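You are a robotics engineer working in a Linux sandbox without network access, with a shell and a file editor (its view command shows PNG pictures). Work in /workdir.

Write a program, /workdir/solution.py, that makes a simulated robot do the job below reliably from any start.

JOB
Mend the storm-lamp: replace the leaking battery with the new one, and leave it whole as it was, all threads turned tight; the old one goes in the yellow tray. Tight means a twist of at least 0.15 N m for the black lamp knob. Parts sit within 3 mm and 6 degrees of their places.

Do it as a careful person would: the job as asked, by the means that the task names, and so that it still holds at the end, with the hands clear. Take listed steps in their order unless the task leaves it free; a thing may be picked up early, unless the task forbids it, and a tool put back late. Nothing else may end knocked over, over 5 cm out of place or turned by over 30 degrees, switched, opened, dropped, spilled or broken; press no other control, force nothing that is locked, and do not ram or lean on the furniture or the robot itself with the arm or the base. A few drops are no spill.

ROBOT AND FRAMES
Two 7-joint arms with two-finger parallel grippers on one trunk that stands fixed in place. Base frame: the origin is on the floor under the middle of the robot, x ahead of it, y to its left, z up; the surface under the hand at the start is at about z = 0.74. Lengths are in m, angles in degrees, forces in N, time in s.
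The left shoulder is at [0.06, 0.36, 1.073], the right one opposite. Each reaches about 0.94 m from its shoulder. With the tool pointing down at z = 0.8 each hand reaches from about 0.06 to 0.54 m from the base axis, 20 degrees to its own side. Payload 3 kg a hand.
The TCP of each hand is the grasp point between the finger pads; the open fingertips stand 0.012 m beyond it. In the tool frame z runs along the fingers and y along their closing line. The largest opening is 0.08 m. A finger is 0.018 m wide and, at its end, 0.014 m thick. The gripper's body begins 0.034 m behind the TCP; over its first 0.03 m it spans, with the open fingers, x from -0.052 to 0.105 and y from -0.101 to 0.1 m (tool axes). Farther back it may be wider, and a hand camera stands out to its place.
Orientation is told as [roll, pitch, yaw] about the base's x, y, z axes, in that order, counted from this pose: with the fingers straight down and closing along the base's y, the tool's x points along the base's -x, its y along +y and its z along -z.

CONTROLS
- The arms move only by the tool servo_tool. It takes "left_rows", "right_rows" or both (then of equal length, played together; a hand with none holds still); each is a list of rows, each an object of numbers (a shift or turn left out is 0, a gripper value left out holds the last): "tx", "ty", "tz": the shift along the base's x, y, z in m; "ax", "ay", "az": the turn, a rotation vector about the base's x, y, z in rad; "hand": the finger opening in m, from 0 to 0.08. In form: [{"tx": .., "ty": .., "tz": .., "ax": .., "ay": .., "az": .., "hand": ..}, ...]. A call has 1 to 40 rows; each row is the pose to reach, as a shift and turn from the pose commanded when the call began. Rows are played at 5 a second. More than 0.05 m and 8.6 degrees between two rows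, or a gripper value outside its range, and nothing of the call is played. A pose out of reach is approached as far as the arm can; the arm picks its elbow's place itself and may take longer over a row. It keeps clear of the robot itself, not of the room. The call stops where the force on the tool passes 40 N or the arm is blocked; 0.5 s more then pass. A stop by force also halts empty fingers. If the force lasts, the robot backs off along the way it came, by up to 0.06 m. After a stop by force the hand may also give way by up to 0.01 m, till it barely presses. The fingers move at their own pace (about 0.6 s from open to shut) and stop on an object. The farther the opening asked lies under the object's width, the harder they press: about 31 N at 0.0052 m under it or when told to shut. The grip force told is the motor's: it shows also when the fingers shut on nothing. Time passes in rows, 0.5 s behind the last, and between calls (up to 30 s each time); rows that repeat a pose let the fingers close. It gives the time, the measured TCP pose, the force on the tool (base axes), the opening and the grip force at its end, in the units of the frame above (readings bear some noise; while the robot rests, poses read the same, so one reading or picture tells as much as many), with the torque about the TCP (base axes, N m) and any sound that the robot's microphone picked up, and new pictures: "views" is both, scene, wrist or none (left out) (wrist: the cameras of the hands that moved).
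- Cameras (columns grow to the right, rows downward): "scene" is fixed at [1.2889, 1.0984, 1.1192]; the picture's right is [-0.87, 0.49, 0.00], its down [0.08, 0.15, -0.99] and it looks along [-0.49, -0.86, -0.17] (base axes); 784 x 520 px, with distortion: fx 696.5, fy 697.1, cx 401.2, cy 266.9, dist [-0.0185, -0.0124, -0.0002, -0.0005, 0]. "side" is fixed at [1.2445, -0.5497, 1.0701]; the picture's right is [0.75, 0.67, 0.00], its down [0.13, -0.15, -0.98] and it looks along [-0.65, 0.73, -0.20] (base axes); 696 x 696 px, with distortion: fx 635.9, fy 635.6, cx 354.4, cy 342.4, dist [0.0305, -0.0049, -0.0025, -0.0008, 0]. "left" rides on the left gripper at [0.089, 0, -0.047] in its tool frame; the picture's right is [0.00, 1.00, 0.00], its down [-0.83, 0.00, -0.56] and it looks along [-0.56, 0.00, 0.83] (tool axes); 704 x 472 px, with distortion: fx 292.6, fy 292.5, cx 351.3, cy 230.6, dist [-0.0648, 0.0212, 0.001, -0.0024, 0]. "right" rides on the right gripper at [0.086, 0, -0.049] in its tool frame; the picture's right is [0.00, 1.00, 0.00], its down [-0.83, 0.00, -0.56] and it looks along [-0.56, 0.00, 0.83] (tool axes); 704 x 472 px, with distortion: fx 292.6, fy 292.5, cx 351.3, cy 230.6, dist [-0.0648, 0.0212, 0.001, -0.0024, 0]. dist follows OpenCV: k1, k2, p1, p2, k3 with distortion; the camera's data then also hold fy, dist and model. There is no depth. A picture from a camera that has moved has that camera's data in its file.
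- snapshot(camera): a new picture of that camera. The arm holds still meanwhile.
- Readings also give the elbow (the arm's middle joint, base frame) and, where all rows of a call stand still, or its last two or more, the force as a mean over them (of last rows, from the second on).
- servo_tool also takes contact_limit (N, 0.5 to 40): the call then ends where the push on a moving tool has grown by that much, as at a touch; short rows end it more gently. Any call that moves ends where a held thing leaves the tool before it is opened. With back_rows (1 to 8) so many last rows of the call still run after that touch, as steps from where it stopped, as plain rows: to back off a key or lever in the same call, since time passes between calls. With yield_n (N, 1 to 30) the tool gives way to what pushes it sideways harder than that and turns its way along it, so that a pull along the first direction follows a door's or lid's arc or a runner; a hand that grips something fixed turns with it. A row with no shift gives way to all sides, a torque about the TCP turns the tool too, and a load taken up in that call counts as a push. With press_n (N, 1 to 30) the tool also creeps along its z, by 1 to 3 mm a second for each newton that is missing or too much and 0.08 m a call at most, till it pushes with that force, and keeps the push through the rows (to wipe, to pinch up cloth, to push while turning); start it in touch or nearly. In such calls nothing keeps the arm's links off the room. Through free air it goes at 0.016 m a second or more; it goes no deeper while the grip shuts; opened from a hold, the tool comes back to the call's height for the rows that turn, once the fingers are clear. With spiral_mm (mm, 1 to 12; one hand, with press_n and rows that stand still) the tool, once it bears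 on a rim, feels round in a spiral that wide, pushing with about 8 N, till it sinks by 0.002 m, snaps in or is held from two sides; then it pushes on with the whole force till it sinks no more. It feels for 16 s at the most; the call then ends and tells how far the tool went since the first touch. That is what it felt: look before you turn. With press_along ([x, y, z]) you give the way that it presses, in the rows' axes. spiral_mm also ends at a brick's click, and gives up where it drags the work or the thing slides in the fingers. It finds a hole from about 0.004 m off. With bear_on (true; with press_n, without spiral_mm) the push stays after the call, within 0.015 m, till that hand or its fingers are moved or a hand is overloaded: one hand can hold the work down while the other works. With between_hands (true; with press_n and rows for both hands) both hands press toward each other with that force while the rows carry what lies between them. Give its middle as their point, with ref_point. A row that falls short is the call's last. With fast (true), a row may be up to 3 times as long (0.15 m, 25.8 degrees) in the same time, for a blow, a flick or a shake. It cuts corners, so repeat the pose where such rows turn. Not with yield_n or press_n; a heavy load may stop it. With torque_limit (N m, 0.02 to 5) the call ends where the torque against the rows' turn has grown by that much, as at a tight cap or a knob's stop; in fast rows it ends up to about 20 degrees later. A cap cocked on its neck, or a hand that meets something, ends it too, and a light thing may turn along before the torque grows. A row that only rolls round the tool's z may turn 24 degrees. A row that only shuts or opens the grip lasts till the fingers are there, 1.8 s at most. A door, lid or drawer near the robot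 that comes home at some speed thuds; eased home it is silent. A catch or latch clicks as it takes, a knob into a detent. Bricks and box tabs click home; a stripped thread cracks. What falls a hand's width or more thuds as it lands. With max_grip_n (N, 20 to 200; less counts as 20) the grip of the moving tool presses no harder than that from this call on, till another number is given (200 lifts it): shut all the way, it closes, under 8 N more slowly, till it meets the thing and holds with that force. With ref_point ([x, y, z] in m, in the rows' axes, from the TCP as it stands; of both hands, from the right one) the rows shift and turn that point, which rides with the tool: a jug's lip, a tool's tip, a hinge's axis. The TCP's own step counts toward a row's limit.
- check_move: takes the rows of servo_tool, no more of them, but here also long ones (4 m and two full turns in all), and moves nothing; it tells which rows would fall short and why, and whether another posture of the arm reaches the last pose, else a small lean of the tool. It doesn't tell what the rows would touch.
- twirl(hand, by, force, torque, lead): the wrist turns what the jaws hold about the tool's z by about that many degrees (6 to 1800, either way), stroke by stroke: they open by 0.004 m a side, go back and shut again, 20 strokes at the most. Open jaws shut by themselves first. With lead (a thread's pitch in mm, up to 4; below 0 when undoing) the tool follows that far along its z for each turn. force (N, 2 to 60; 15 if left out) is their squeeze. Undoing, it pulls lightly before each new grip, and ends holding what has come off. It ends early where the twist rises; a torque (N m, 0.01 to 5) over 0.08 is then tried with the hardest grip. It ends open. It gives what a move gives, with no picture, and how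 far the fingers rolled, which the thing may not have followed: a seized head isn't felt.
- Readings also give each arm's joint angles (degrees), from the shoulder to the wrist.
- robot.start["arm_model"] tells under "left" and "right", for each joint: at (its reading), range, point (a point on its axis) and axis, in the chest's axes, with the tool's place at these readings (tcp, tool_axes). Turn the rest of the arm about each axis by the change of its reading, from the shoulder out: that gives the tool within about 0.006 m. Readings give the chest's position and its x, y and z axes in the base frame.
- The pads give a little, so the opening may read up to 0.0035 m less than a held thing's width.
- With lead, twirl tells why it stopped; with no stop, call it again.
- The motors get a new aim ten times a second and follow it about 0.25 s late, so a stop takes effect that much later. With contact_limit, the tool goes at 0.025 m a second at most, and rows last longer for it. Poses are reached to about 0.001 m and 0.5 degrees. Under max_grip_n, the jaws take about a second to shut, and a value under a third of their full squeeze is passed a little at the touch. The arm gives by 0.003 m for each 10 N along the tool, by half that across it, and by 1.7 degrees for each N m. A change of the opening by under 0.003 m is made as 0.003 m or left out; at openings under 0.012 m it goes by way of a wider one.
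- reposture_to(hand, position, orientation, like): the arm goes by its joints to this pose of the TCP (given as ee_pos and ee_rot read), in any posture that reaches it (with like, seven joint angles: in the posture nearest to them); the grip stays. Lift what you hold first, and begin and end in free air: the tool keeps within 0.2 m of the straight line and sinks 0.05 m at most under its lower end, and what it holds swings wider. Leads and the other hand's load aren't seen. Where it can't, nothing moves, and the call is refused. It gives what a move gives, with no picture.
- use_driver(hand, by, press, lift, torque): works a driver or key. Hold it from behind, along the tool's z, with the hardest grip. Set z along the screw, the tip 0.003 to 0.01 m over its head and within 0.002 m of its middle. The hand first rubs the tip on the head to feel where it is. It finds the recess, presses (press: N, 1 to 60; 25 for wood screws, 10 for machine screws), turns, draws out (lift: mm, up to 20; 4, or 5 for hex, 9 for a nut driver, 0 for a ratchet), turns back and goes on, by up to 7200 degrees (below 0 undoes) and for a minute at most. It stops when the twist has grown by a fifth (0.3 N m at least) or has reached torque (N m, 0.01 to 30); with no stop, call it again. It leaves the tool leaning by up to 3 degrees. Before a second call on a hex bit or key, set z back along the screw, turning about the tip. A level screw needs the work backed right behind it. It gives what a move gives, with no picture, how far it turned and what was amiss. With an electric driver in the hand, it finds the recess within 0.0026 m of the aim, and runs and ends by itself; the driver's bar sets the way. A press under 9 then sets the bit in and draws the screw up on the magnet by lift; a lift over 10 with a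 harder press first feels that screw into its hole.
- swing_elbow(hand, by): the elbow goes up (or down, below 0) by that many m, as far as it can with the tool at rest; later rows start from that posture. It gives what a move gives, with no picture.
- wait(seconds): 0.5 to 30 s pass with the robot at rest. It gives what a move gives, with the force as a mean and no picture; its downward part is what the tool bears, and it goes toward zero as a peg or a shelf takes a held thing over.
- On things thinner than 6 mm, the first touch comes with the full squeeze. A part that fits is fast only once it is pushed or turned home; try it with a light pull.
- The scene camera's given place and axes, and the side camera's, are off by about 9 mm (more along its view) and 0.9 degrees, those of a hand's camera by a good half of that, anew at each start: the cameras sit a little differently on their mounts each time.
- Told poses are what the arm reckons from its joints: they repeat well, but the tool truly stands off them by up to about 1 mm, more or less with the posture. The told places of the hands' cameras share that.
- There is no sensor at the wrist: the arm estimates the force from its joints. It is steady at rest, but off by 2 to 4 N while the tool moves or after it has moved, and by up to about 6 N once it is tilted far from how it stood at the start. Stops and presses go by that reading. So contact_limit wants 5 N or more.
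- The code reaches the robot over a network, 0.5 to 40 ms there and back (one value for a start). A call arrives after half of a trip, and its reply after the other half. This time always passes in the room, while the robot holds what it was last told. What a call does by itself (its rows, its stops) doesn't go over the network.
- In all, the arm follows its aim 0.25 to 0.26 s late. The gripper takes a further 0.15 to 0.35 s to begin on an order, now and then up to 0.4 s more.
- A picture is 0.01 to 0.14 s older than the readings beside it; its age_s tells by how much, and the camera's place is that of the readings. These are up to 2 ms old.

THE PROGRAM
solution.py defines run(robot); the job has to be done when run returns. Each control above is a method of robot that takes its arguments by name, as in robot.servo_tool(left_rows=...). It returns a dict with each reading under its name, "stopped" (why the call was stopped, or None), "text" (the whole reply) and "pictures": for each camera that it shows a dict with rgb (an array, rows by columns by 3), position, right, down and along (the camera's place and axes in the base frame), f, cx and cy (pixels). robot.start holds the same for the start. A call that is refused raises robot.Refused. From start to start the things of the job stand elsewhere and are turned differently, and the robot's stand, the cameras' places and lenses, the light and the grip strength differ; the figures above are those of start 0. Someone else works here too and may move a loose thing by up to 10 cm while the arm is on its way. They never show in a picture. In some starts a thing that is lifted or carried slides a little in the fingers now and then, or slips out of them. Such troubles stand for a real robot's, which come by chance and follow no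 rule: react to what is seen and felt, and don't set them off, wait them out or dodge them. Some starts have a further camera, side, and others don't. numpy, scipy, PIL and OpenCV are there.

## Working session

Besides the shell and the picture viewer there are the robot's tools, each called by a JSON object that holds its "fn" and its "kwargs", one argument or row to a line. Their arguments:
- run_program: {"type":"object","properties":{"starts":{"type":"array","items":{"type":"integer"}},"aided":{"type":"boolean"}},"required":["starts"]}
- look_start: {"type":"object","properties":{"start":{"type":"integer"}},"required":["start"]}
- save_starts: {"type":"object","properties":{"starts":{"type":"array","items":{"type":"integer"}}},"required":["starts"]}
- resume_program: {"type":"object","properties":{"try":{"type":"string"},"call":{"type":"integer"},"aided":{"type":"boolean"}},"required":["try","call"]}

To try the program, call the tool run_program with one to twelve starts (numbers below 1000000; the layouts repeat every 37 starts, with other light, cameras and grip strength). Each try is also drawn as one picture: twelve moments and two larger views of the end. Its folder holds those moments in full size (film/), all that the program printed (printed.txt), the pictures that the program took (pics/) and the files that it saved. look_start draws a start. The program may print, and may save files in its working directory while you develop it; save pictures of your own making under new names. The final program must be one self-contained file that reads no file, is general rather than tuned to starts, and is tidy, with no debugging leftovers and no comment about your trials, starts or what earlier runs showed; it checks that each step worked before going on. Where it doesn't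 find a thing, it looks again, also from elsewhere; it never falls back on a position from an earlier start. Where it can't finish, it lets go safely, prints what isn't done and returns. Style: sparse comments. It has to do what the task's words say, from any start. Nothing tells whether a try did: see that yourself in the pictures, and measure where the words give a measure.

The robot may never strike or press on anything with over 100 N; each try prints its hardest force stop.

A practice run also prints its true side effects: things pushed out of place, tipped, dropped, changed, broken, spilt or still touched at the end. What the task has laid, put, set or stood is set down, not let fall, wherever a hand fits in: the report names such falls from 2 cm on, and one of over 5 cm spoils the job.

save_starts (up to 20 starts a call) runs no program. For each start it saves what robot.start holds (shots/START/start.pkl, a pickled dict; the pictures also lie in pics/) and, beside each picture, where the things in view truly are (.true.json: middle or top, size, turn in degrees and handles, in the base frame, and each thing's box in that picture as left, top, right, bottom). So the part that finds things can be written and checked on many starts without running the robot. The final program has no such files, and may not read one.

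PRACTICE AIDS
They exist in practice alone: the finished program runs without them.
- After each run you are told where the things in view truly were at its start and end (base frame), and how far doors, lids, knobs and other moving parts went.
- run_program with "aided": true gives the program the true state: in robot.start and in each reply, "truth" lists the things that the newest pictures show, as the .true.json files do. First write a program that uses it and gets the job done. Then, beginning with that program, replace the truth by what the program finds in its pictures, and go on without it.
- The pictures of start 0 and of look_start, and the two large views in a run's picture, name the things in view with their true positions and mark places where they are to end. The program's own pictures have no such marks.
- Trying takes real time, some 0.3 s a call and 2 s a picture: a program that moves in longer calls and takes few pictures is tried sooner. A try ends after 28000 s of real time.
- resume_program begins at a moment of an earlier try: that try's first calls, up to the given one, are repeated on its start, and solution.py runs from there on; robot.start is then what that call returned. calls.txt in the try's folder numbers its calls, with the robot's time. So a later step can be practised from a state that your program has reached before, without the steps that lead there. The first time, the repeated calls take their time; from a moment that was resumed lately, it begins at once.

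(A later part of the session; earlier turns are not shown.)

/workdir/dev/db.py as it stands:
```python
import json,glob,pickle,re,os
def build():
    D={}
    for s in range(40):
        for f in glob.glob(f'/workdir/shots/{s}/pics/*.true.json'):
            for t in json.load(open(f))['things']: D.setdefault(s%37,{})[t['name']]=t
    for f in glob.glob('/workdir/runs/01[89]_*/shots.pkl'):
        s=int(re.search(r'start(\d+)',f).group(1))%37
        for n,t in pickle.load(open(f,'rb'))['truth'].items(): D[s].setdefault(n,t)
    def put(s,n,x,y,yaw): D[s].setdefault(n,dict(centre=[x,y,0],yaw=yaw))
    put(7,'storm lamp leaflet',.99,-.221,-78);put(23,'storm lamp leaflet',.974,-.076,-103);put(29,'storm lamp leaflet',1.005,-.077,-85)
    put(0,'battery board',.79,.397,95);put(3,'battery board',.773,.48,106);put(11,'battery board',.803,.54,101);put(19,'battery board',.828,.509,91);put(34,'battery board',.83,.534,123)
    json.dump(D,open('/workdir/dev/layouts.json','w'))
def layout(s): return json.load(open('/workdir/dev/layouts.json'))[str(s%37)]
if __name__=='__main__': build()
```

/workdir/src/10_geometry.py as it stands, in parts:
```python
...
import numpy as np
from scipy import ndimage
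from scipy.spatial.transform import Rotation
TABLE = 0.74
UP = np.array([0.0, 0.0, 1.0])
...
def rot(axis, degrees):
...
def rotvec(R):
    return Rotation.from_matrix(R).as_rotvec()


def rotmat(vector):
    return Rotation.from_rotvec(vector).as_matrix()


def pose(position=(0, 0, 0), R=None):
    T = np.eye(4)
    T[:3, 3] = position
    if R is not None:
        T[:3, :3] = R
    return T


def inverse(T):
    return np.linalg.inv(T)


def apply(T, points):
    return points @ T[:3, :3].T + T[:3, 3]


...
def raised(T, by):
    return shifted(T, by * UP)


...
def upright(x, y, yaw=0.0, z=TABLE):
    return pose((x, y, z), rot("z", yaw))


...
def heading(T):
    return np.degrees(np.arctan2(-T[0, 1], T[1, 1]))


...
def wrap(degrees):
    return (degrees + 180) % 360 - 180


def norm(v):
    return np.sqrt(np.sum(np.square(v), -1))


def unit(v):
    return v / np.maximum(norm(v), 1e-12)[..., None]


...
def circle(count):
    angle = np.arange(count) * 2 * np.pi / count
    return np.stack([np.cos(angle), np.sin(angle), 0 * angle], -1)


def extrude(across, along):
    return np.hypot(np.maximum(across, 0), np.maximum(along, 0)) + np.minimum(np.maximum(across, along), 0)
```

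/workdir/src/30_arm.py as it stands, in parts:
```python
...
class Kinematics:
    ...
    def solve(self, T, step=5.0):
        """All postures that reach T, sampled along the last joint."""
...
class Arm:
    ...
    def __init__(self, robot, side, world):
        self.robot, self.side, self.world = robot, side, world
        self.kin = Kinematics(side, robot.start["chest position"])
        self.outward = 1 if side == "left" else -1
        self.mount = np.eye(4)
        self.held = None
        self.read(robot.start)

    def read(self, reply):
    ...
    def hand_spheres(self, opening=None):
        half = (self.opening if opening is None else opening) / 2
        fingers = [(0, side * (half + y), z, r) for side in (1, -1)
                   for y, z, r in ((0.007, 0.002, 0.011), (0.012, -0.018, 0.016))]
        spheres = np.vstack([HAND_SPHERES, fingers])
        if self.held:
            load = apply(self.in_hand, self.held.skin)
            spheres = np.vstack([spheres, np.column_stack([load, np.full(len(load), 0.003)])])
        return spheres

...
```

View /workdir/dev/m.png

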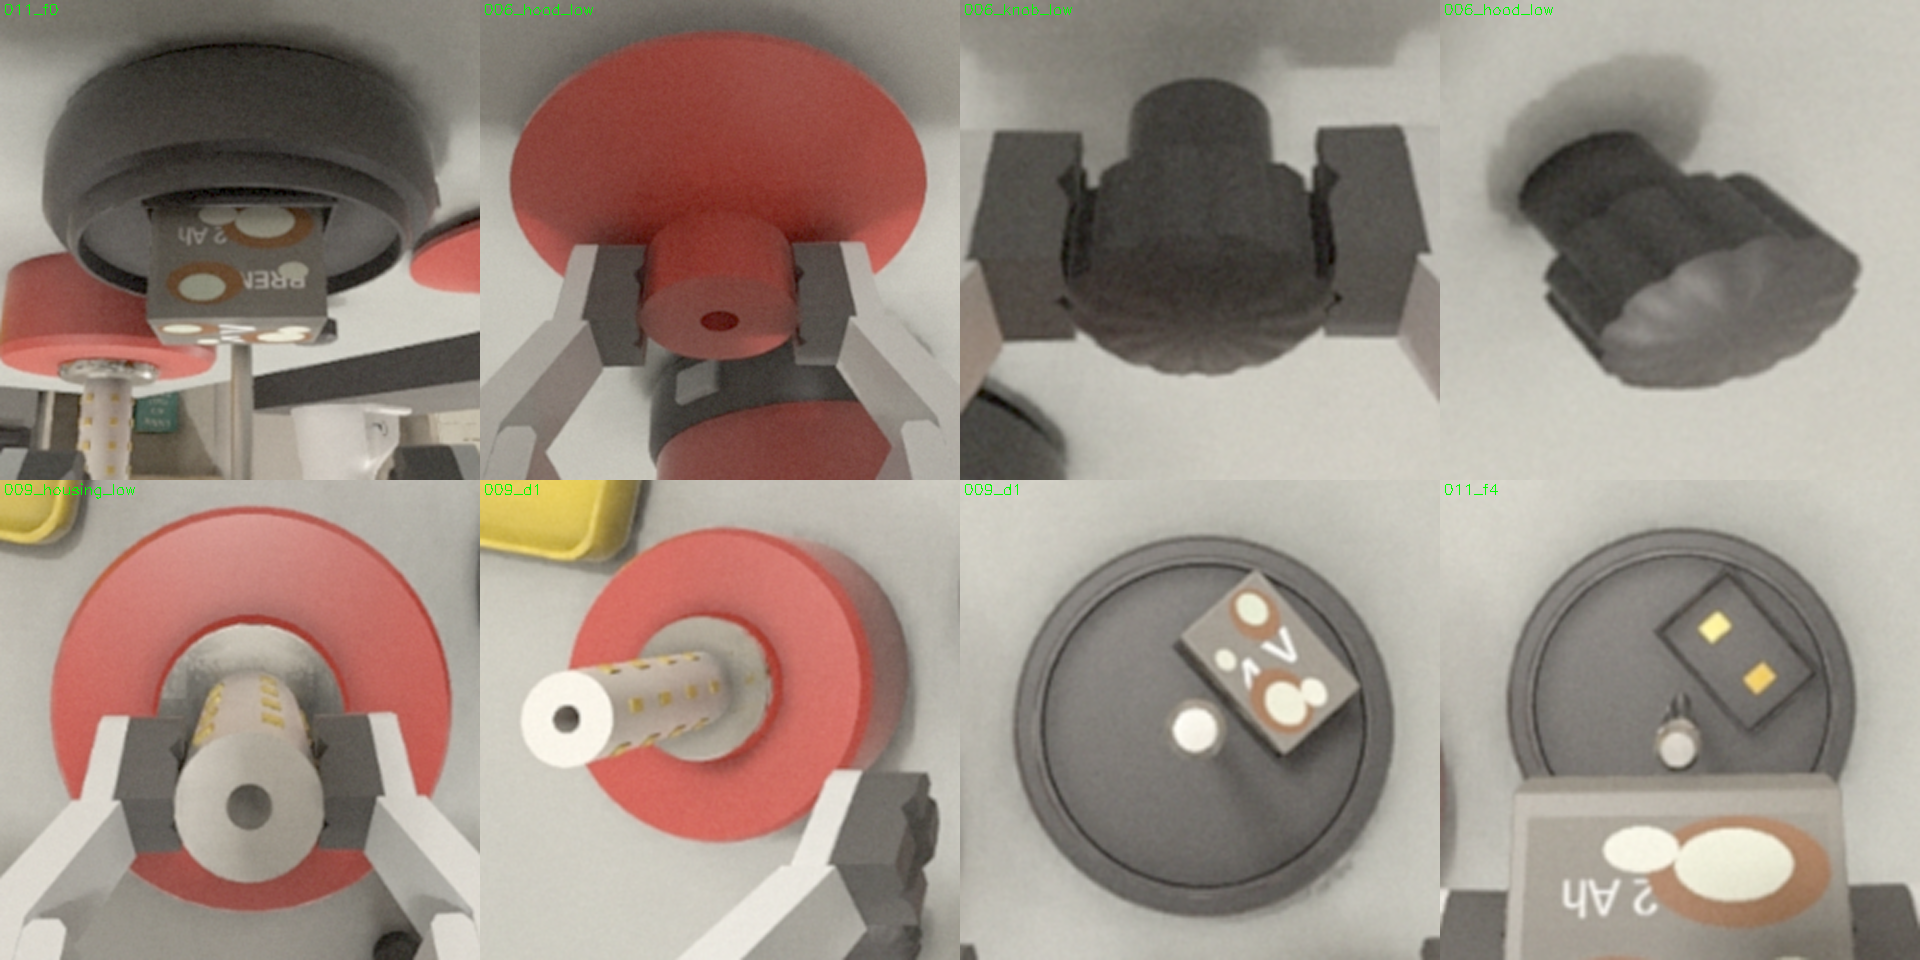

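```bash
cd /workdir && sed -i 's/^from scipy import ndimage$/from scipy import ndimage\nfrom scipy.spatial import ConvexHull/' src/10_geometry.py && cat > src/20_model.py <<'EOF'

# ---------------------------------------------------------------- the things on the table
# Each shape has its origin in the middle of its foot.

def block(half_x, half_y, low, high, x=0.0, y=0.0):
    return np.array([(x + i * half_x, y + j * half_y, z) for z in (low, high)
                     for i, j in ((1, 1), (-1, 1), (-1, -1), (1, -1))])


def loop(corners):
    return list(zip(corners, np.roll(corners, -1, 0)))


class Shape:
    """Convex pieces, which hide and obstruct, and the rims, walls and straight edges that a camera sees."""

    def __init__(self, colour, profile=(), rims=(), pieces=(), edges=(), marks=()):
        self.colour, self.rims, self.edges, self.marks = colour, rims, edges, marks
        self.drums = [(max(r0, r1), z0, z1) for (r0, z0), (r1, z1) in zip(profile, profile[1:]) if z1 > z0]
        self.walls = [(r0, z0, z1) for (r0, z0), (r1, z1) in zip(profile, profile[1:]) if r0 == r1]
        self.boxes = [(p.min(0), p.max(0)) for p in pieces]
        cones = [np.vstack([circle(24) * r0 + z0 * UP, circle(24) * r1 + z1 * UP])
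                 for (r0, z0), (r1, z1) in zip(profile, profile[1:]) if z1 > z0]
        self.planes = [np.unique(ConvexHull(p).equations.round(6), axis=0) for p in cones + list(pieces)]
        skin = [circle(int(5 + 240 * r * k)) * r * k + z * UP for r, low, high in self.drums for k in (1, 0.5)
                for z in np.linspace(low, high, 2 + int((high - low) / 0.04))[:1 if k < 1 else None]]
        skin += [np.array(list(itertools.product(*np.linspace(low, high, 3).T))) for low, high in self.boxes]
        self.skin = np.vstack(skin)
        self.radius, self.height = norm(self.skin[:, :2]).max(), self.skin[:, 2].max()

    def distance(self, p):
        found = [extrude(np.hypot(p[..., 0], p[..., 1]) - r, abs(p[..., 2] - (low + high) / 2) - (high - low) / 2)
                 for r, low, high in self.drums]
        for low, high in self.boxes:
            out = np.abs(p - (low + high) / 2) - (high - low) / 2
            found.append(extrude(extrude(out[..., 0], out[..., 1]), out[..., 2]))
        return np.min(found, 0)

    def outline(self, eye, spacing):
        """Points on the edges as seen from the eye, each with its direction and a point inside the edge."""
        found = []
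        for r, z in self.rims:
            ring = circle(int(np.clip(2 * np.pi * r / spacing, 10, 90)))
            found.append((ring * r + z * UP, np.cross(UP, ring), 0 * ring + z * UP))
        lines = [(a, b, inner) for inner, edges in self.edges for a, b in edges]
        for r, low, high in self.walls:
            if norm(eye[:2]) > 1.3 * r:
                for side in (1, -1):
                    angle = np.arctan2(eye[1], eye[0]) + side * np.arccos(r / norm(eye[:2]))
                    at = r * np.array([np.cos(angle), np.sin(angle), 0])
                    lines.append((at + low * UP, at + high * UP, (low + high) / 2 * UP))
        for a, b, inner in lines:
            seen = norm(np.cross(b - a, unit(eye - (a + b) / 2)))
            if seen > 0.25 * norm(b - a):
                count = int(np.clip(seen / spacing, 1, 30))
                points = a + (0.08 + 0.84 * (np.arange(count)[:, None] + 0.5) / count) * (b - a)
                found.append((points, 0 * points + unit(b - a), 0 * points + inner))
        return [np.vstack(column) for column in zip(*found)]


class Leaflet(Shape):
    HALF_WIDTH = 0.21
    SECTION = np.array([(-0.0965, 0), (0.0965, 0), (0.056, 0.265)])

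    def __init__(self):
        corners = np.array([(x, y, z) for x in (self.HALF_WIDTH, -self.HALF_WIDTH) for y, z in self.SECTION])
        face = corners[[0, 2, 5, 3]]
        super().__init__(None, pieces=[corners], edges=[(face.mean(0), loop(face))], marks=(0, 0.265))

    def distance(self, p):
        edges, inside = [], True
        for a, b in loop(self.SECTION):
            e, d = b - a, p[..., 1:] - a
            edges.append(norm(d - np.clip(d @ e / (e @ e), 0, 1)[..., None] * e))
            inside = inside & (e[0] * d[..., 1] > e[1] * d[..., 0])
        return extrude(np.where(inside, -1, 1) * np.min(edges, 0), abs(p[..., 0]) - self.HALF_WIDTH)


def battery_shape(colour):
    c = block(0.013, 0.020, 0, 0.034)
    return Shape(colour, pieces=[c], edges=[(c.mean(0), loop(c[:4]) + loop(c[4:]) + list(zip(c[:4], c[4:])))],
                 marks=(0.034,))


POCKET = 0.024
SHAPES = {
    "base": Shape("dark", [(0.057, 0), (0.059, 0.008), (0.059, 0.02), (0.056, 0.026), (0.003, 0.026), (0.003, 0.182)],
                  rims=[(0.057, 0), (0.059, 0.008), (0.059, 0.02)], marks=(0.02,)),
    "housing": Shape("red", [(0.055, 0), (0.055, 0.04), (0.052, 0.043), (0.012, 0.043), (0.012, 0.1)],
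                     rims=[(0.055, 0), (0.055, 0.04), (0.012, 0.1), (0.00375, 0.1)], marks=(0.04,)),
    "globe": Shape(None, [(0.029, 0), (0.029, 0.075)], rims=[(0.029, 0), (0.029, 0.075)], marks=(0, 0.075)),
    "hood": Shape("red", [(0.047, 0), (0.047, 0.002), (0.015, 0.019), (0.015, 0.035)],
                  rims=[(0.047, 0), (0.047, 0.002), (0.015, 0.035), (0.00375, 0.035)], marks=(0.002,)),
    "knob": Shape("dark", [(0.008, 0), (0.008, 0.01), (0.0135, 0.01), (0.0135, 0.024)],
                  rims=[(0.008, 0), (0.0135, 0.01), (0.0135, 0.024)], marks=(0.01, 0.024)),
    "old battery": battery_shape(None),
    "new battery": battery_shape("blue"),
    "tray": Shape("yellow", pieces=[block(0.06, 0.045, 0, 0.022)],
                  edges=[(0.022 * UP, loop(block(0.06, 0.045, 0, 0.022)[4:]))], marks=(0.022,)),
    "leaflet": Leaflet(),
}
# Height of each part's foot over the foot of the base, in the whole lamp.
SEATS = {"housing": 0.026, "globe": 0.068, "hood": 0.136, "knob": 0.171}


class Body:
    def __init__(self, name, T):
        self.name, self.pose, self.shape = name, T, SHAPES[name]

    @property
    def xy(self):
        return self.pose[:2, 3]

    def local(self, points):
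        return (points - self.pose[:3, 3]) @ self.pose[:3, :3]

    def distance(self, points):
        return self.shape.distance(self.local(points))


def blocked(planes, points, eye, margin):
    """Which points a convex piece, grown by the margin, hides from the eye."""
    at = points @ planes[:, :3].T + planes[:, 3] - margin
    rate = (eye - points) @ planes[:, :3].T
    t = -at / np.where(abs(rate) < 1e-12, 1e-12, rate)
    return np.where(rate < 0, t, 0).max(-1, initial=0) < np.where(rate >= 0, t, 1).min(-1, initial=1)


class World:
    def __init__(self):
        self.bodies = {}
        self.carried = None
        self.floor = TABLE + 0.29

    def distance(self, points, skip=()):
        """Distance from the points to the nearest obstacle that is not named in skip."""
        found = [np.full(points.shape[:-1], 1.0)]
        if "table" not in skip:
            found.append(points[..., 2] - self.floor)
        found += [b.distance(points) for b in self.bodies.values() if b.name not in skip and b.name != self.carried]
        return np.min(found, 0)

EOF
sed -i 's/self.held.skin/self.held.shape.skin/' src/30_arm.py
cat > src/40_vision.py <<'EOF'

# ---------------------------------------------------------------- vision

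def ramp(value, low, high):
    return np.clip((value - low) / (high - low), 0, 1)


def likeness(rgb, colour, light):
    """How well colours fit a thing's colour, from 0 to 1; light is the table's brightness."""
    r, g, b = np.moveaxis(rgb, -1, 0)
    total = r + g + b + 0.04
    hue = (g - b) / np.maximum(r - b, 1e-3)
    if colour == "red":
        return ramp((r - g) / total, 0.09, 0.16) * ramp(hue, 0.36, 0.24)
    if colour == "blue":
        return ramp((b - r) / total, 0.1, 0.2)
    if colour == "yellow":
        return ramp((g - b) / total, 0.14, 0.22) * ramp(hue, 0.58, 0.68)
    if colour == "dark":
        return ramp(total / (3 * light), 0.62, 0.45) * ramp(np.ptp(rgb, axis=-1) / total, 0.2, 0.12)
    return np.ones_like(r)


FINGER = [ConvexHull(p).equations for p in (
    block(0.009, 0.007, -0.009, 0.012, y=0.007),
    np.vstack([block(0.009, 0.005, -0.009, -0.004, y=0.011), block(0.011, 0.009, -0.04, -0.034, y=0.024)]))]


class View:
    """A picture from a hand's camera."""

    def __init__(self, picture, arm):
        self.arm, self.tool, self.opening = arm, arm.pose, arm.opening
        self.rgb = cv2.GaussianBlur(np.asarray(picture["rgb"], np.float32) / 255, (0, 0), 0.6)
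        self.told = pose(picture["position"], rotmat(rotvec(np.array([picture[k] for k in ("right", "down", "along")]).T)))
        self.focal = np.array([picture["f"], picture.get("fy", picture["f"])])
        self.centre = np.array([picture["cx"], picture["cy"]])
        self.lens = picture.get("dist", [0] * 5)
        self.light = np.percentile(self.rgb[::8, ::8].mean(-1), 75)

    @property
    def camera(self):
        return self.told @ self.arm.mount

    def project(self, points):
        """Pixels of the points, and which of them lie in the picture."""
        c = apply(inverse(self.camera), points)
        x, y = np.moveaxis(np.clip(c[..., :2] / np.maximum(c[..., 2:], 1e-6), -2, 2), -1, 0)
        k1, k2, p1, p2, k3 = self.lens
        r2 = x * x + y * y
        gain = 1 + r2 * (k1 + r2 * (k2 + r2 * k3))
        uv = np.stack([x * gain + 2 * p1 * x * y + p2 * (r2 + 2 * x * x),
                       y * gain + 2 * p2 * x * y + p1 * (r2 + 2 * y * y)], -1) * self.focal + self.centre
        size = np.array(self.rgb.shape[1::-1])
        return uv, (c[..., 2] > 0.02) & (r2 < 2.6) & np.all((uv > 4) & (uv < size - 5), -1)

    def sample(self, uv, image=None):
        image = self.rgb if image is None else image
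        return cv2.remap(image, uv.astype(np.float32), None, cv2.INTER_LINEAR, borderMode=cv2.BORDER_REPLICATE)

    def clear(self, points, bodies, own=None):
        """Which points neither the fingers nor the bodies hide."""
        eye = self.camera[:3, 3]
        hidden = np.zeros(points.shape[:-1], bool)
        in_tool, eye_in_tool = apply(inverse(self.tool), points), apply(inverse(self.tool), eye)
        for side, planes in itertools.product((1, -1), FINGER):
            p, e = (v * [1, side, 1] - [0, self.opening / 2, 0] for v in (in_tool, eye_in_tool))
            hidden |= blocked(planes, p, e, self.arm.doubt)
        for body in bodies:
            if body is not own or body.name != "globe":
                for planes in body.shape.planes:
                    hidden |= blocked(planes, body.local(points), body.local(eye), -0.0004 if body is own else 0.0007)
        return ~hidden

    def edges(self, body, others, reach):
        """For the body's visible edge points: their place, and the picture's edges within reach pixels across them."""
        eye = self.camera[:3, 3]
        points, along, inner = body.shape.outline(body.local(eye), 5 * norm(eye - body.pose[:3, 3]) / self.focal[0])
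        points, along, inner = apply(body.pose, points), along @ body.pose[:3, :3].T, apply(body.pose, inner)
        uv, inside = self.project(points)
        keep = inside & self.clear(points, [body] + others, body)
        if not keep.any():
            return None
        points, along, inner, uv = points[keep], along[keep], inner[keep], uv[keep]
        tangent = unit(self.project(points + 1e-4 * along)[0] - uv)
        normal = tangent[:, ::-1] * [1, -1]
        normal *= np.sign(np.sum(normal * (uv - self.project(points + 0.02 * (inner - points))[0]), -1) + 1e-12)[:, None]
        steps = np.arange(-reach - 4, reach + 5)
        line = uv[:, None] + steps[:, None] * normal[:, None]
        colours = np.mean([self.sample(line + k * tangent[:, None]) for k in (-1.6, 0, 1.6)], 0)
        slope = norm(colours[:, 2:] - colours[:, :-2]) / 2
        before, here, after = slope[:, 2:-4], slope[:, 3:-3], slope[:, 4:-2]
        place = steps[4:-4] + 0.5 * (before - after) / np.minimum(before - 2 * here + after, -1e-6)
        fits = likeness(colours, body.shape.colour, self.light)[:, 1:-7]
        weight = ((here > before) & (here >= after)) * here ** 2 / (here ** 2 + 0.02 ** 2) * (0.25 + 0.75 * fits)
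        c = apply(inverse(self.camera), points)
        pull = np.column_stack([normal, -np.sum(normal * c[:, :2], -1) / c[:, 2]]) * self.focal[0] / c[:, 2:]
        return points, c, pull, np.clip(place, -reach - 1, reach + 1), weight


def twist(vector, about=np.zeros(3)):
    R = rotmat(vector[3:])
    return pose(about - R @ about + vector[:3], R)


def fit(bodies, views, scene, freedom, reach=14, axes=np.eye(3), calibrate=False):
    """Move the bodies as one till their edges lie on those in the views; tell how many points match, and their share.

    freedom: how far they may shift (m) along the axes and turn (degrees) about them.
    calibrate: also correct the mount of the views' camera.
    """
    arm = views[0].arm
    spread = np.r_[freedom[:3], np.radians(freedom[3:]), np.repeat([0.004, 0.008], 3) * calibrate]
    total = np.r_[np.zeros(6), arm.mount[:3, 3], rotvec(arm.mount[:3, :3])] / np.where(spread > 0, spread, np.inf)
    scene = [b for b in scene if b.name not in [own.name for own in bodies]] + bodies
    match = np.zeros(0)
    for span in sorted({reach, max(reach * 2 // 3, 3), max(reach // 3, 3), 3}, reverse=True) + [2]:
        middle = apply(bodies[0].pose, bodies[0].shape.height / 2 * UP)
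        rows = []
        for view, body in itertools.product(views, bodies):
            found = view.edges(body, [b for b in scene if b is not body], span)
            if found:
                points, c, pull, place, weight = found
                world_pull = pull @ view.camera[:3, :3].T
                rows.append((np.hstack([world_pull @ axes, np.cross(points - middle, world_pull) @ axes,
                                        -pull, -np.cross(c, pull)]) * spread, place, weight))
        if not rows:
            return 0.0, 0.0
        J, place, weight = (np.vstack(column) for column in zip(*rows))
        step = np.zeros(12)
        for width in np.geomspace(max(span / 2, 1), max(span / 4, 0.8), 8):
            vote = weight * np.exp(-0.5 * ((place - (J @ step)[:, None]) / width) ** 2)
            match = vote.sum(1)
            aim = (vote * place).sum(1) / np.maximum(match, 1e-9)
            trust = match / (match + 0.25) / (1.5 + 0.5 * width) ** 2
            step = np.linalg.solve(J.T @ (J * trust[:, None]) + np.eye(12), J.T @ (trust * aim) - total)
        total += step
        move = step * spread
        for body in bodies:
            body.pose = twist(np.r_[axes @ move[:3], axes @ move[3:6]], middle) @ body.pose
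        arm.mount = arm.mount @ twist(move[6:])
    match = np.minimum(match / 0.6, 1)
    return match.sum(), match.mean()


def candidates(name, views, scene, low, high, cell, foot=TABLE, count=4):
    """Likely upright poses of a thing between two corners, from its level edges in views laid flat at their heights."""
    shape = SHAPES[name]
    pad = int(shape.radius / cell) + 2
    xs, ys = (np.arange(a - pad * cell, b + (pad + 1) * cell, cell) for a, b in zip(low, high))
    points, along, _ = shape.outline(10 * UP, 1.5 * cell)
    level = np.any([abs(points[:, 2] - z) < 1e-4 for z in shape.marks], 0) & (abs(along[:, 2]) < 0.01)
    points, along = points[level], along[level]
    fields = {}
    for z in shape.marks:
        plane = np.stack(np.meshgrid(xs, ys, [foot + z], indexing="ij"), -1)[:, :, 0]
        field = np.zeros(plane.shape[:2], complex)
        for view in views:
            image = likeness(view.rgb, shape.colour, view.light) * 0.3 if shape.colour else view.rgb
            blur = 0.5 * cell * view.focal[0] / max(view.camera[2, 3] - foot - z, 0.08)
            uv, inside = view.project(plane)
            flat = np.atleast_3d(view.sample(uv, cv2.GaussianBlur(image.astype(np.float32), (0, 0), blur)))
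            slope = np.gradient(flat, axis=0) + 1j * np.gradient(flat, axis=1)
            clear = view.clear(plane[::3, ::3], scene).repeat(3, 0).repeat(3, 1)[:len(xs), :len(ys)]
            field += inside * clear * (slope ** 2).sum(-1) / ((abs(slope) ** 2).sum(-1) + 0.025 ** 2)
        fields[z] = ndimage.gaussian_filter(field, 0.8)
    yaws = [0] if shape.rims else np.arange(0, 360 if name == "leaflet" else 180, np.clip(90 * cell / shape.radius, 3, 12))
    scores = np.zeros((len(yaws), len(xs) - 2 * pad, len(ys) - 2 * pad))
    for score, yaw in zip(scores, yaws):
        for p, t in zip(points @ rot("z", yaw).T, along @ rot("z", yaw).T):
            i, j = pad + np.round(p[:2] / cell).astype(int)
            field = fields[min(shape.marks, key=lambda z: abs(z - p[2]))]
            score -= (field[i:i + score.shape[0], j:j + score.shape[1]] * (t[0] - 1j * t[1]) ** 2).real
    peaks = np.argwhere((scores == ndimage.maximum_filter(scores, 5, mode=("wrap", "nearest", "nearest"))) & (scores > 0))
    peaks = peaks[np.argsort(-scores[tuple(peaks.T)])[:count]]
    return [upright(xs[i + pad], ys[j + pad], yaws[k], foot) for k, i, j in peaks]

EOF
sed -i 's/        self.mount = np.eye(4)/        self.mount, self.doubt = np.eye(4), 0.006/' src/30_arm.py
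cat > dev/vlib.py <<'EOF'
import sys,pickle,glob,re,time,os; sys.path[:0]=['/workdir','/workdir/dev']
src=''.join(open(f).read() for f in sorted(glob.glob('/workdir/src/*.py'))); exec(compile(src,'src','exec'))
from db import layout
np.set_printoptions(precision=2,suppress=True,linewidth=200)
class FakeArm:
    def __init__(s,side): s.side=side; s.mount=np.eye(4); s.doubt=0.006
def load(run):
    d=pickle.load(open(f'/workdir/runs/{run}/shots.pkl','rb')); arms={s:FakeArm(s) for s in ('left','right')}; V=[]
    for sh in d['shots']:
        if sh['side'] not in arms: continue
        a=arms[sh['side']]; a.pose=sh['T']; a.opening=sh['opening']; v=View(sh['pic'],a); v.tag=sh['tag']; v.raw=sh['pic']['rgb']; v.shot=sh; V.append(v)
    return V,arms,layout(int(re.search(r'start(\d+)',run).group(1)))
def lamp(T,names=('housing','globe','hood','knob')): return [Body('base',T)]+[Body(n,raised(T,SEATS[n])) for n in names]
def overlay(v,bodies,scene=(),scale=2,crop=None,gamma=0.7,fingers=False):
    im=(255*(v.raw[...,::-1]/255.)**gamma).astype(np.uint8); im=cv2.resize(im,None,fx=scale,fy=scale,interpolation=cv2.INTER_CUBIC); allp=[]
    if fingers:
        u,w=np.meshgrid(np.arange(0,704,4.),np.arange(0,472,4.)); n=cv2.undistortPoints(np.stack([u,w],-1).reshape(-1,1,2),np.array([[v.focal[0],0,v.centre[0]],[0,v.focal[1],v.centre[1]],[0,0,1]]),np.array(v.lens))[:,0]
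        P=apply(v.camera,np.column_stack([n,np.ones(len(n))])*0.3); h=~v.clear(P,[])
        for a,b in zip(u.ravel()[h],w.ravel()[h]): cv2.circle(im,(int(a*scale),int(b*scale)),1,(255,200,0),-1)
    for b in bodies:
        f=v.edges(b,[o for o in list(bodies)+list(scene) if o is not b],2)
        if not f: continue
        uv=v.project(f[0])[0]; m=(f[4]*np.exp(-0.5*(f[3]/0.8)**2)).sum(1); allp.append(uv)
        for p,k in zip(uv,m): cv2.circle(im,tuple(int(x) for x in ((p+0.5)*scale-0.5)*16),int(16*max(1,scale/2.5)),(0,255,0) if k>0.3 else (255,0,255),-1,cv2.LINE_AA,4)
    if crop:
        if allp:
            p=np.vstack(allp); c=(p.min(0)+p.max(0))/2*scale; h=max(np.ptp(p,axis=0).max()*scale/2*1.2,40)
        else: c=np.array([352,236])*scale; h=236*scale
        M=np.array([[crop/2/h,0,crop/2-c[0]*crop/2/h],[0,crop/2/h,crop/2-c[1]*crop/2/h]]); im=cv2.warpAffine(im,M,(crop,crop))
    return im
def sheet(ims,cols,out='/workdir/dev/m.png'):
    ims=list(ims)
    while len(ims)%cols: ims.append(np.zeros_like(ims[0]))
    cv2.imwrite(out,np.vstack([np.hstack(ims[i:i+cols]) for i in range(0,len(ims),cols)]))
RUNS=sorted(os.path.basename(os.path.dirname(f)) for f in glob.glob('/workdir/runs/01[89]_*/shots.pkl'))
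EOF
cat > dev/v1.py <<'EOF'
from vlib import *
for run in RUNS:
    V,arms,th=load(run); S=[v for v in V if v.tag!='calib']; t0=time.time()
    c=np.array(th['storm lamp base']['centre'][:2])
    C=candidates('hood',S,[],(0.35,-0.6),(1.05,0.7),0.005,TABLE+SEATS['hood'],3); res=[]
    for T in C:
        B=lamp(raised(T,-SEATS['hood'])); q=fit(B,S,[],(.02,.02,0,0,0,0),8); res.append((q,B))
    t1=time.time()
    print(run,'lamp',[(((B[0].xy-c)*1000).round(),round(q[0]),round(q[1],2)) for q,B in res],round(t1-t0,1))
    L=max(res,key=lambda r:r[0][0])[1]
    C=candidates('leaflet',S,L,(0.3,-0.5),(1.15,0.6),0.008,count=4); res=[]
    for T in C:
        B=[Body('leaflet',T)]; q=fit(B,S,L,(.02,.02,0,0,0,5),12); res.append((q,B))
    lf=th['storm lamp leaflet']
    print('    leaf',[(((B[0].xy-lf['centre'][:2])*1000).round(),round(wrap(heading(B[0].pose)-lf['yaw']),1),round(q[0]),round(q[1],2)) for q,B in res],round(time.time()-t1,1))
EOF
cd dev && python v1.py 2>&1 | sed 's/array//g; s/np.float64//g; s/np.float32//g'
```

```text
018_start5 lamp [(([ 2., -0.]), 335, (0.41)), (([-96.,  35.]), 113, (0.11)), (([-116., -173.]), 57, (0.06))] 0.6
    leaf [(([-127., -146.]), (-177.5), 115, (0.27)), (([-128., -220.]), (-177.4), 120, (0.27)), (([  90., -597.]), (-86.8), 83, (0.3)), (([  68., -597.]), (-86.7), 83, (0.3))] 0.7
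019_start111 lamp [(([ 2., -2.]), 329, (0.34)), (([-71.,  33.]), 123, (0.12)), (([ -61., -104.]), 69, (0.06))] 0.7
    leaf [(([180.,  20.]), (178.7), 155, (0.26)), (([185., -26.]), (179.3), 148, (0.24)), (([ -5., -41.]), (1.9), 142, (0.39)), (([ 551., -278.]), (-4.2), 37, (0.5))] 0.7
019_start114 lamp [(([ 2., -2.]), 340, (0.42)), (([-27.,  86.]), 51, (0.05)), (([-48., -73.]), 68, (0.08))] 0.6
    leaf [(([-2., -3.]), (0.5), 209, (0.64)), (([191., -25.]), (-179.9), 177, (0.34)), (([ 131., -477.]), (-88.5), 90, (0.27)), (([ 334., -670.]), (91.9), 126, (0.37))] 0.7
019_start118 lamp [(([ 3., -5.]), 448, (0.41)), (([ 353., -136.]), 97, (0.15)), (([ 206., -191.]), 121, (0.15))] 0.6
    leaf [(([ 1., -6.]), (-1.4), 321, (0.73)), (([-305.,  551.]), (-101.9), 86, (0.36)), (([-273.,  746.]), (78.8), 135, (0.45)), (([-186.,  -66.]), (178.4), 97, (0.52))] 0.7
019_start122 lamp [(([2., 6.]), 479, (0.53)), (([-52., -68.]), 89, (0.1)), (([-78.,  39.]), 144, (0.14))] 0.6
    leaf [(([ 0., 10.]), (0.9), 300, (0.69)), (([ 111., -479.]), (-79.5), 76, (0.28)), (([ 114., -675.]), (101.9), 135, (0.42)), (([ 283., -675.]), (102.0), 137, (0.44))] 0.7
019_start124 lamp [(([-7.,  5.]), 345, (0.3)), (([-5., -7.]), 400, (0.34)), (([-80.,  70.]), 131, (0.12))] 0.6
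    leaf [(([183., -29.]), (-178.9), 171, (0.29)), (([-8., -6.]), (1.3), 219, (0.56)), (([ 543., -187.]), (-2.0), 28, (0.24)), (([ 544., -168.]), (-3.2), 27, (0.25))] 0.7
019_start130 lamp [(([4., 1.]), 438, (0.48)), (([-82.,  26.]), 111, (0.11)), (([-107.,   32.]), 89, (0.09))] 0.6
    leaf [(([-1.,  2.]), (1.0), 307, (0.73)), (([ 182., -567.]), (-94.8), 80, (0.32)), (([194.,  -4.]), (-179.3), 195, (0.35)), (([176., 122.]), (-175.9), 123, (0.26))] 0.7
019_start134 lamp [(([ 2., -3.]), 530, (0.44)), (([-22.,  79.]), 104, (0.08)), (([328., -76.]), 119, (0.15))] 0.6
    leaf [(([-4., -3.]), (-1.4), 362, (0.78)), (([-200.,   14.]), (179.8), 82, (0.4)), (([-184.,   60.]), (-179.3), 80, (0.43)), (([ -48., -170.]), (-4.0), 174, (0.4))] 0.7
019_start137 lamp [(([11., -8.]), 272, (0.29)), (([1., 5.]), 361, (0.38)), (([-66., -60.]), 75, (0.07))] 0.6
    leaf [(([  7., -11.]), (0.7), 214, (0.54)), (([189., -48.]), (179.3), 167, (0.28)), (([ 531., -152.]), (7.4), 49, (0.4)), (([ 530., -224.]), (6.7), 42, (0.38))] 0.7
019_start140 lamp [(([ 3., -5.]), 422, (0.41)), (([ 10., -21.]), 262, (0.26)), (([-34.,  59.]), 102, (0.09))] 0.6
    leaf [(([11., -6.]), (-0.1), 283, (0.68)), (([-196.,   -0.]), (-179.0), 41, (0.32)), (([-286.,  498.]), (-95.3), 83, (0.36)), (([-182.,  -40.]), (178.3), 48, (0.38))] 0.7
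019_start145 lamp [(([-3., -6.]), 412, (0.42)), (([-86.,  15.]), 96, (0.09)), (([-63., -71.]), 64, (0.07))] 0.6
    leaf [(([-8., -9.]), (-0.6), 245, (0.59)), (([-4., -0.]), (0.4), 251, (0.62)), (([ 120., -617.]), (-76.9), 81, (0.29)), (([ 294., -805.]), (102.8), 107, (0.34))] 0.6
```

```bash
cd /workdir/dev && cat > v2.py <<'EOF'
from vlib import *
ims=[]
for run in RUNS:
    V,arms,th=load(run); K=[v for v in V if v.tag=='calib']; a=K[0].arm
    c=np.array(th['storm lamp base']['centre'][:2]); L=lamp(upright(*(c+[0.003,-0.003]))); t0=time.time()
    S=[v for v in V if v.arm is a]
    q=fit(L,S,[],(.02,.02,0,0,0,0),24,calibrate=True); a.doubt=0.002
    q=fit(L,S,[],(.02,.02,0,0,0,0),5,calibrate=True); t=time.time()-t0
    one=[]
    for v in K:
        M=lamp(L[0].pose.copy()); qq=fit(M,[v],[],(.02,.02,0,0,0,0),6); one.append((M[0].xy-c)*1000)
    print(run,'err',(L[0].xy-c)*1000,'mount',a.mount[:3,3]*1000,np.degrees(rotvec(a.mount[:3,:3])),np.round(q,2),round(t,1),'single',np.round(one,1).tolist())
    if run in('018_start5','019_start137'): ims+=[overlay(K[i],L,crop=480,scale=3) for i in (0,1,2)]+[overlay(K[3],L,crop=None,scale=1,fingers=True)[:,112:592][np.r_[0:472,[471]*8]]]
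sheet(ims,4)
EOF
python v2.py
```

```text
018_start5 err [ 1.03 -0.34] mount [-3.46 -2.05 12.67] [-0.59  0.01 -0.26] [1242.51    0.54] 0.5 single [[1.1, -4.2], [0.1, -1.6], [1.9, -0.7], [0.5, -0.7], [1.7, -0.4], [0.9, 0.3]]
019_start111 err [-0.13 -1.5 ] mount [ 3.06 -2.91 26.79] [-0.23  0.61  0.09] [1277.17    0.55] 0.5 single [[-0.2, -5.3], [-0.9, -2.0], [0.7, -1.5], [-1.0, -2.0], [0.4, -1.5], [0.0, -1.4]]
019_start114 err [1.04 0.8 ] mount [-3.05 -1.89 11.75] [-0.04  0.31 -0.16] [1150.8     0.53] 0.5 single [[0.9, -2.6], [0.0, -0.8], [1.7, 0.5], [0.6, 0.7], [1.6, 0.6], [1.2, 1.4]]
019_start118 err [-0.54  0.55] mount [ 5.42 -1.89 -3.96] [-0.27  0.08 -0.39] [1355.56    0.61] 0.5 single [[-0.8, 3.9], [-1.3, 2.0], [-0.2, 0.7], [-0.7, 0.9], [0.0, 0.3], [-0.6, 0.1]]
019_start122 err [0.66 0.19] mount [-0.97 -3.82  7.82] [-0.15 -0.57  0.14] [1311.86    0.58] 0.5 single [[0.6, -3.4], [-0.4, -1.2], [0.9, 0.2], [0.0, -0.5], [1.3, 0.1], [1.0, 0.9]]
019_start124 err [ 0.93 -0.55] mount [2.02 1.43 8.47] [0.08 0.7  0.24] [1287.97    0.58] 0.5 single [[0.5, -4.8], [0.2, -2.0], [1.1, -0.6], [0.2, -0.9], [1.5, -0.8], [0.8, -0.1]]
019_start130 err [ 0.71 -2.18] mount [-4.03 -2.37 10.2 ] [-0.37  0.05  0.64] [835.01   0.59] 0.4 single [[0.4, -5.8], [0.7, -2.2], [0.8, -2.0]]
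019_start134 err [ 2.11 -0.63] mount [-1.39 -2.81 -1.54] [-0.52  0.4  -0.14] [1386.31    0.6 ] 0.5 single [[2.2, 0.7], [1.5, -0.1], [2.2, -0.6], [1.4, -0.3], [2.7, -0.3], [2.3, -1.8]]
019_start137 err [-0.81 -0.6 ] mount [ 2.4  -9.17 -1.25] [-0.06  0.36  0.64] [1289.35    0.58] 0.5 single [[-1.2, -4.1], [-1.9, -1.8], [-0.2, -0.8], [-1.3, -1.0], [-0.3, -0.4], [-0.8, -0.3]]
019_start140 err [-0.31 -0.78] mount [ 0.12 -6.91  7.17] [-0.22  0.59  0.06] [1412.07    0.6 ] 0.6 single [[-0.2, 1.7], [-0.8, -0.0], [0.0, -0.5], [-0.6, -0.9], [0.2, -0.6], [-0.3, -1.2]]
019_start145 err [-0.15 -0.95] mount [3.07 2.61 4.79] [0.43 0.42 0.22] [1135.56    0.57] 0.5 single [[-0.3, -4.2], [-0.0, -0.9], [-0.6, -1.2], [0.4, -1.0], [-0.2, -0.5]]
```

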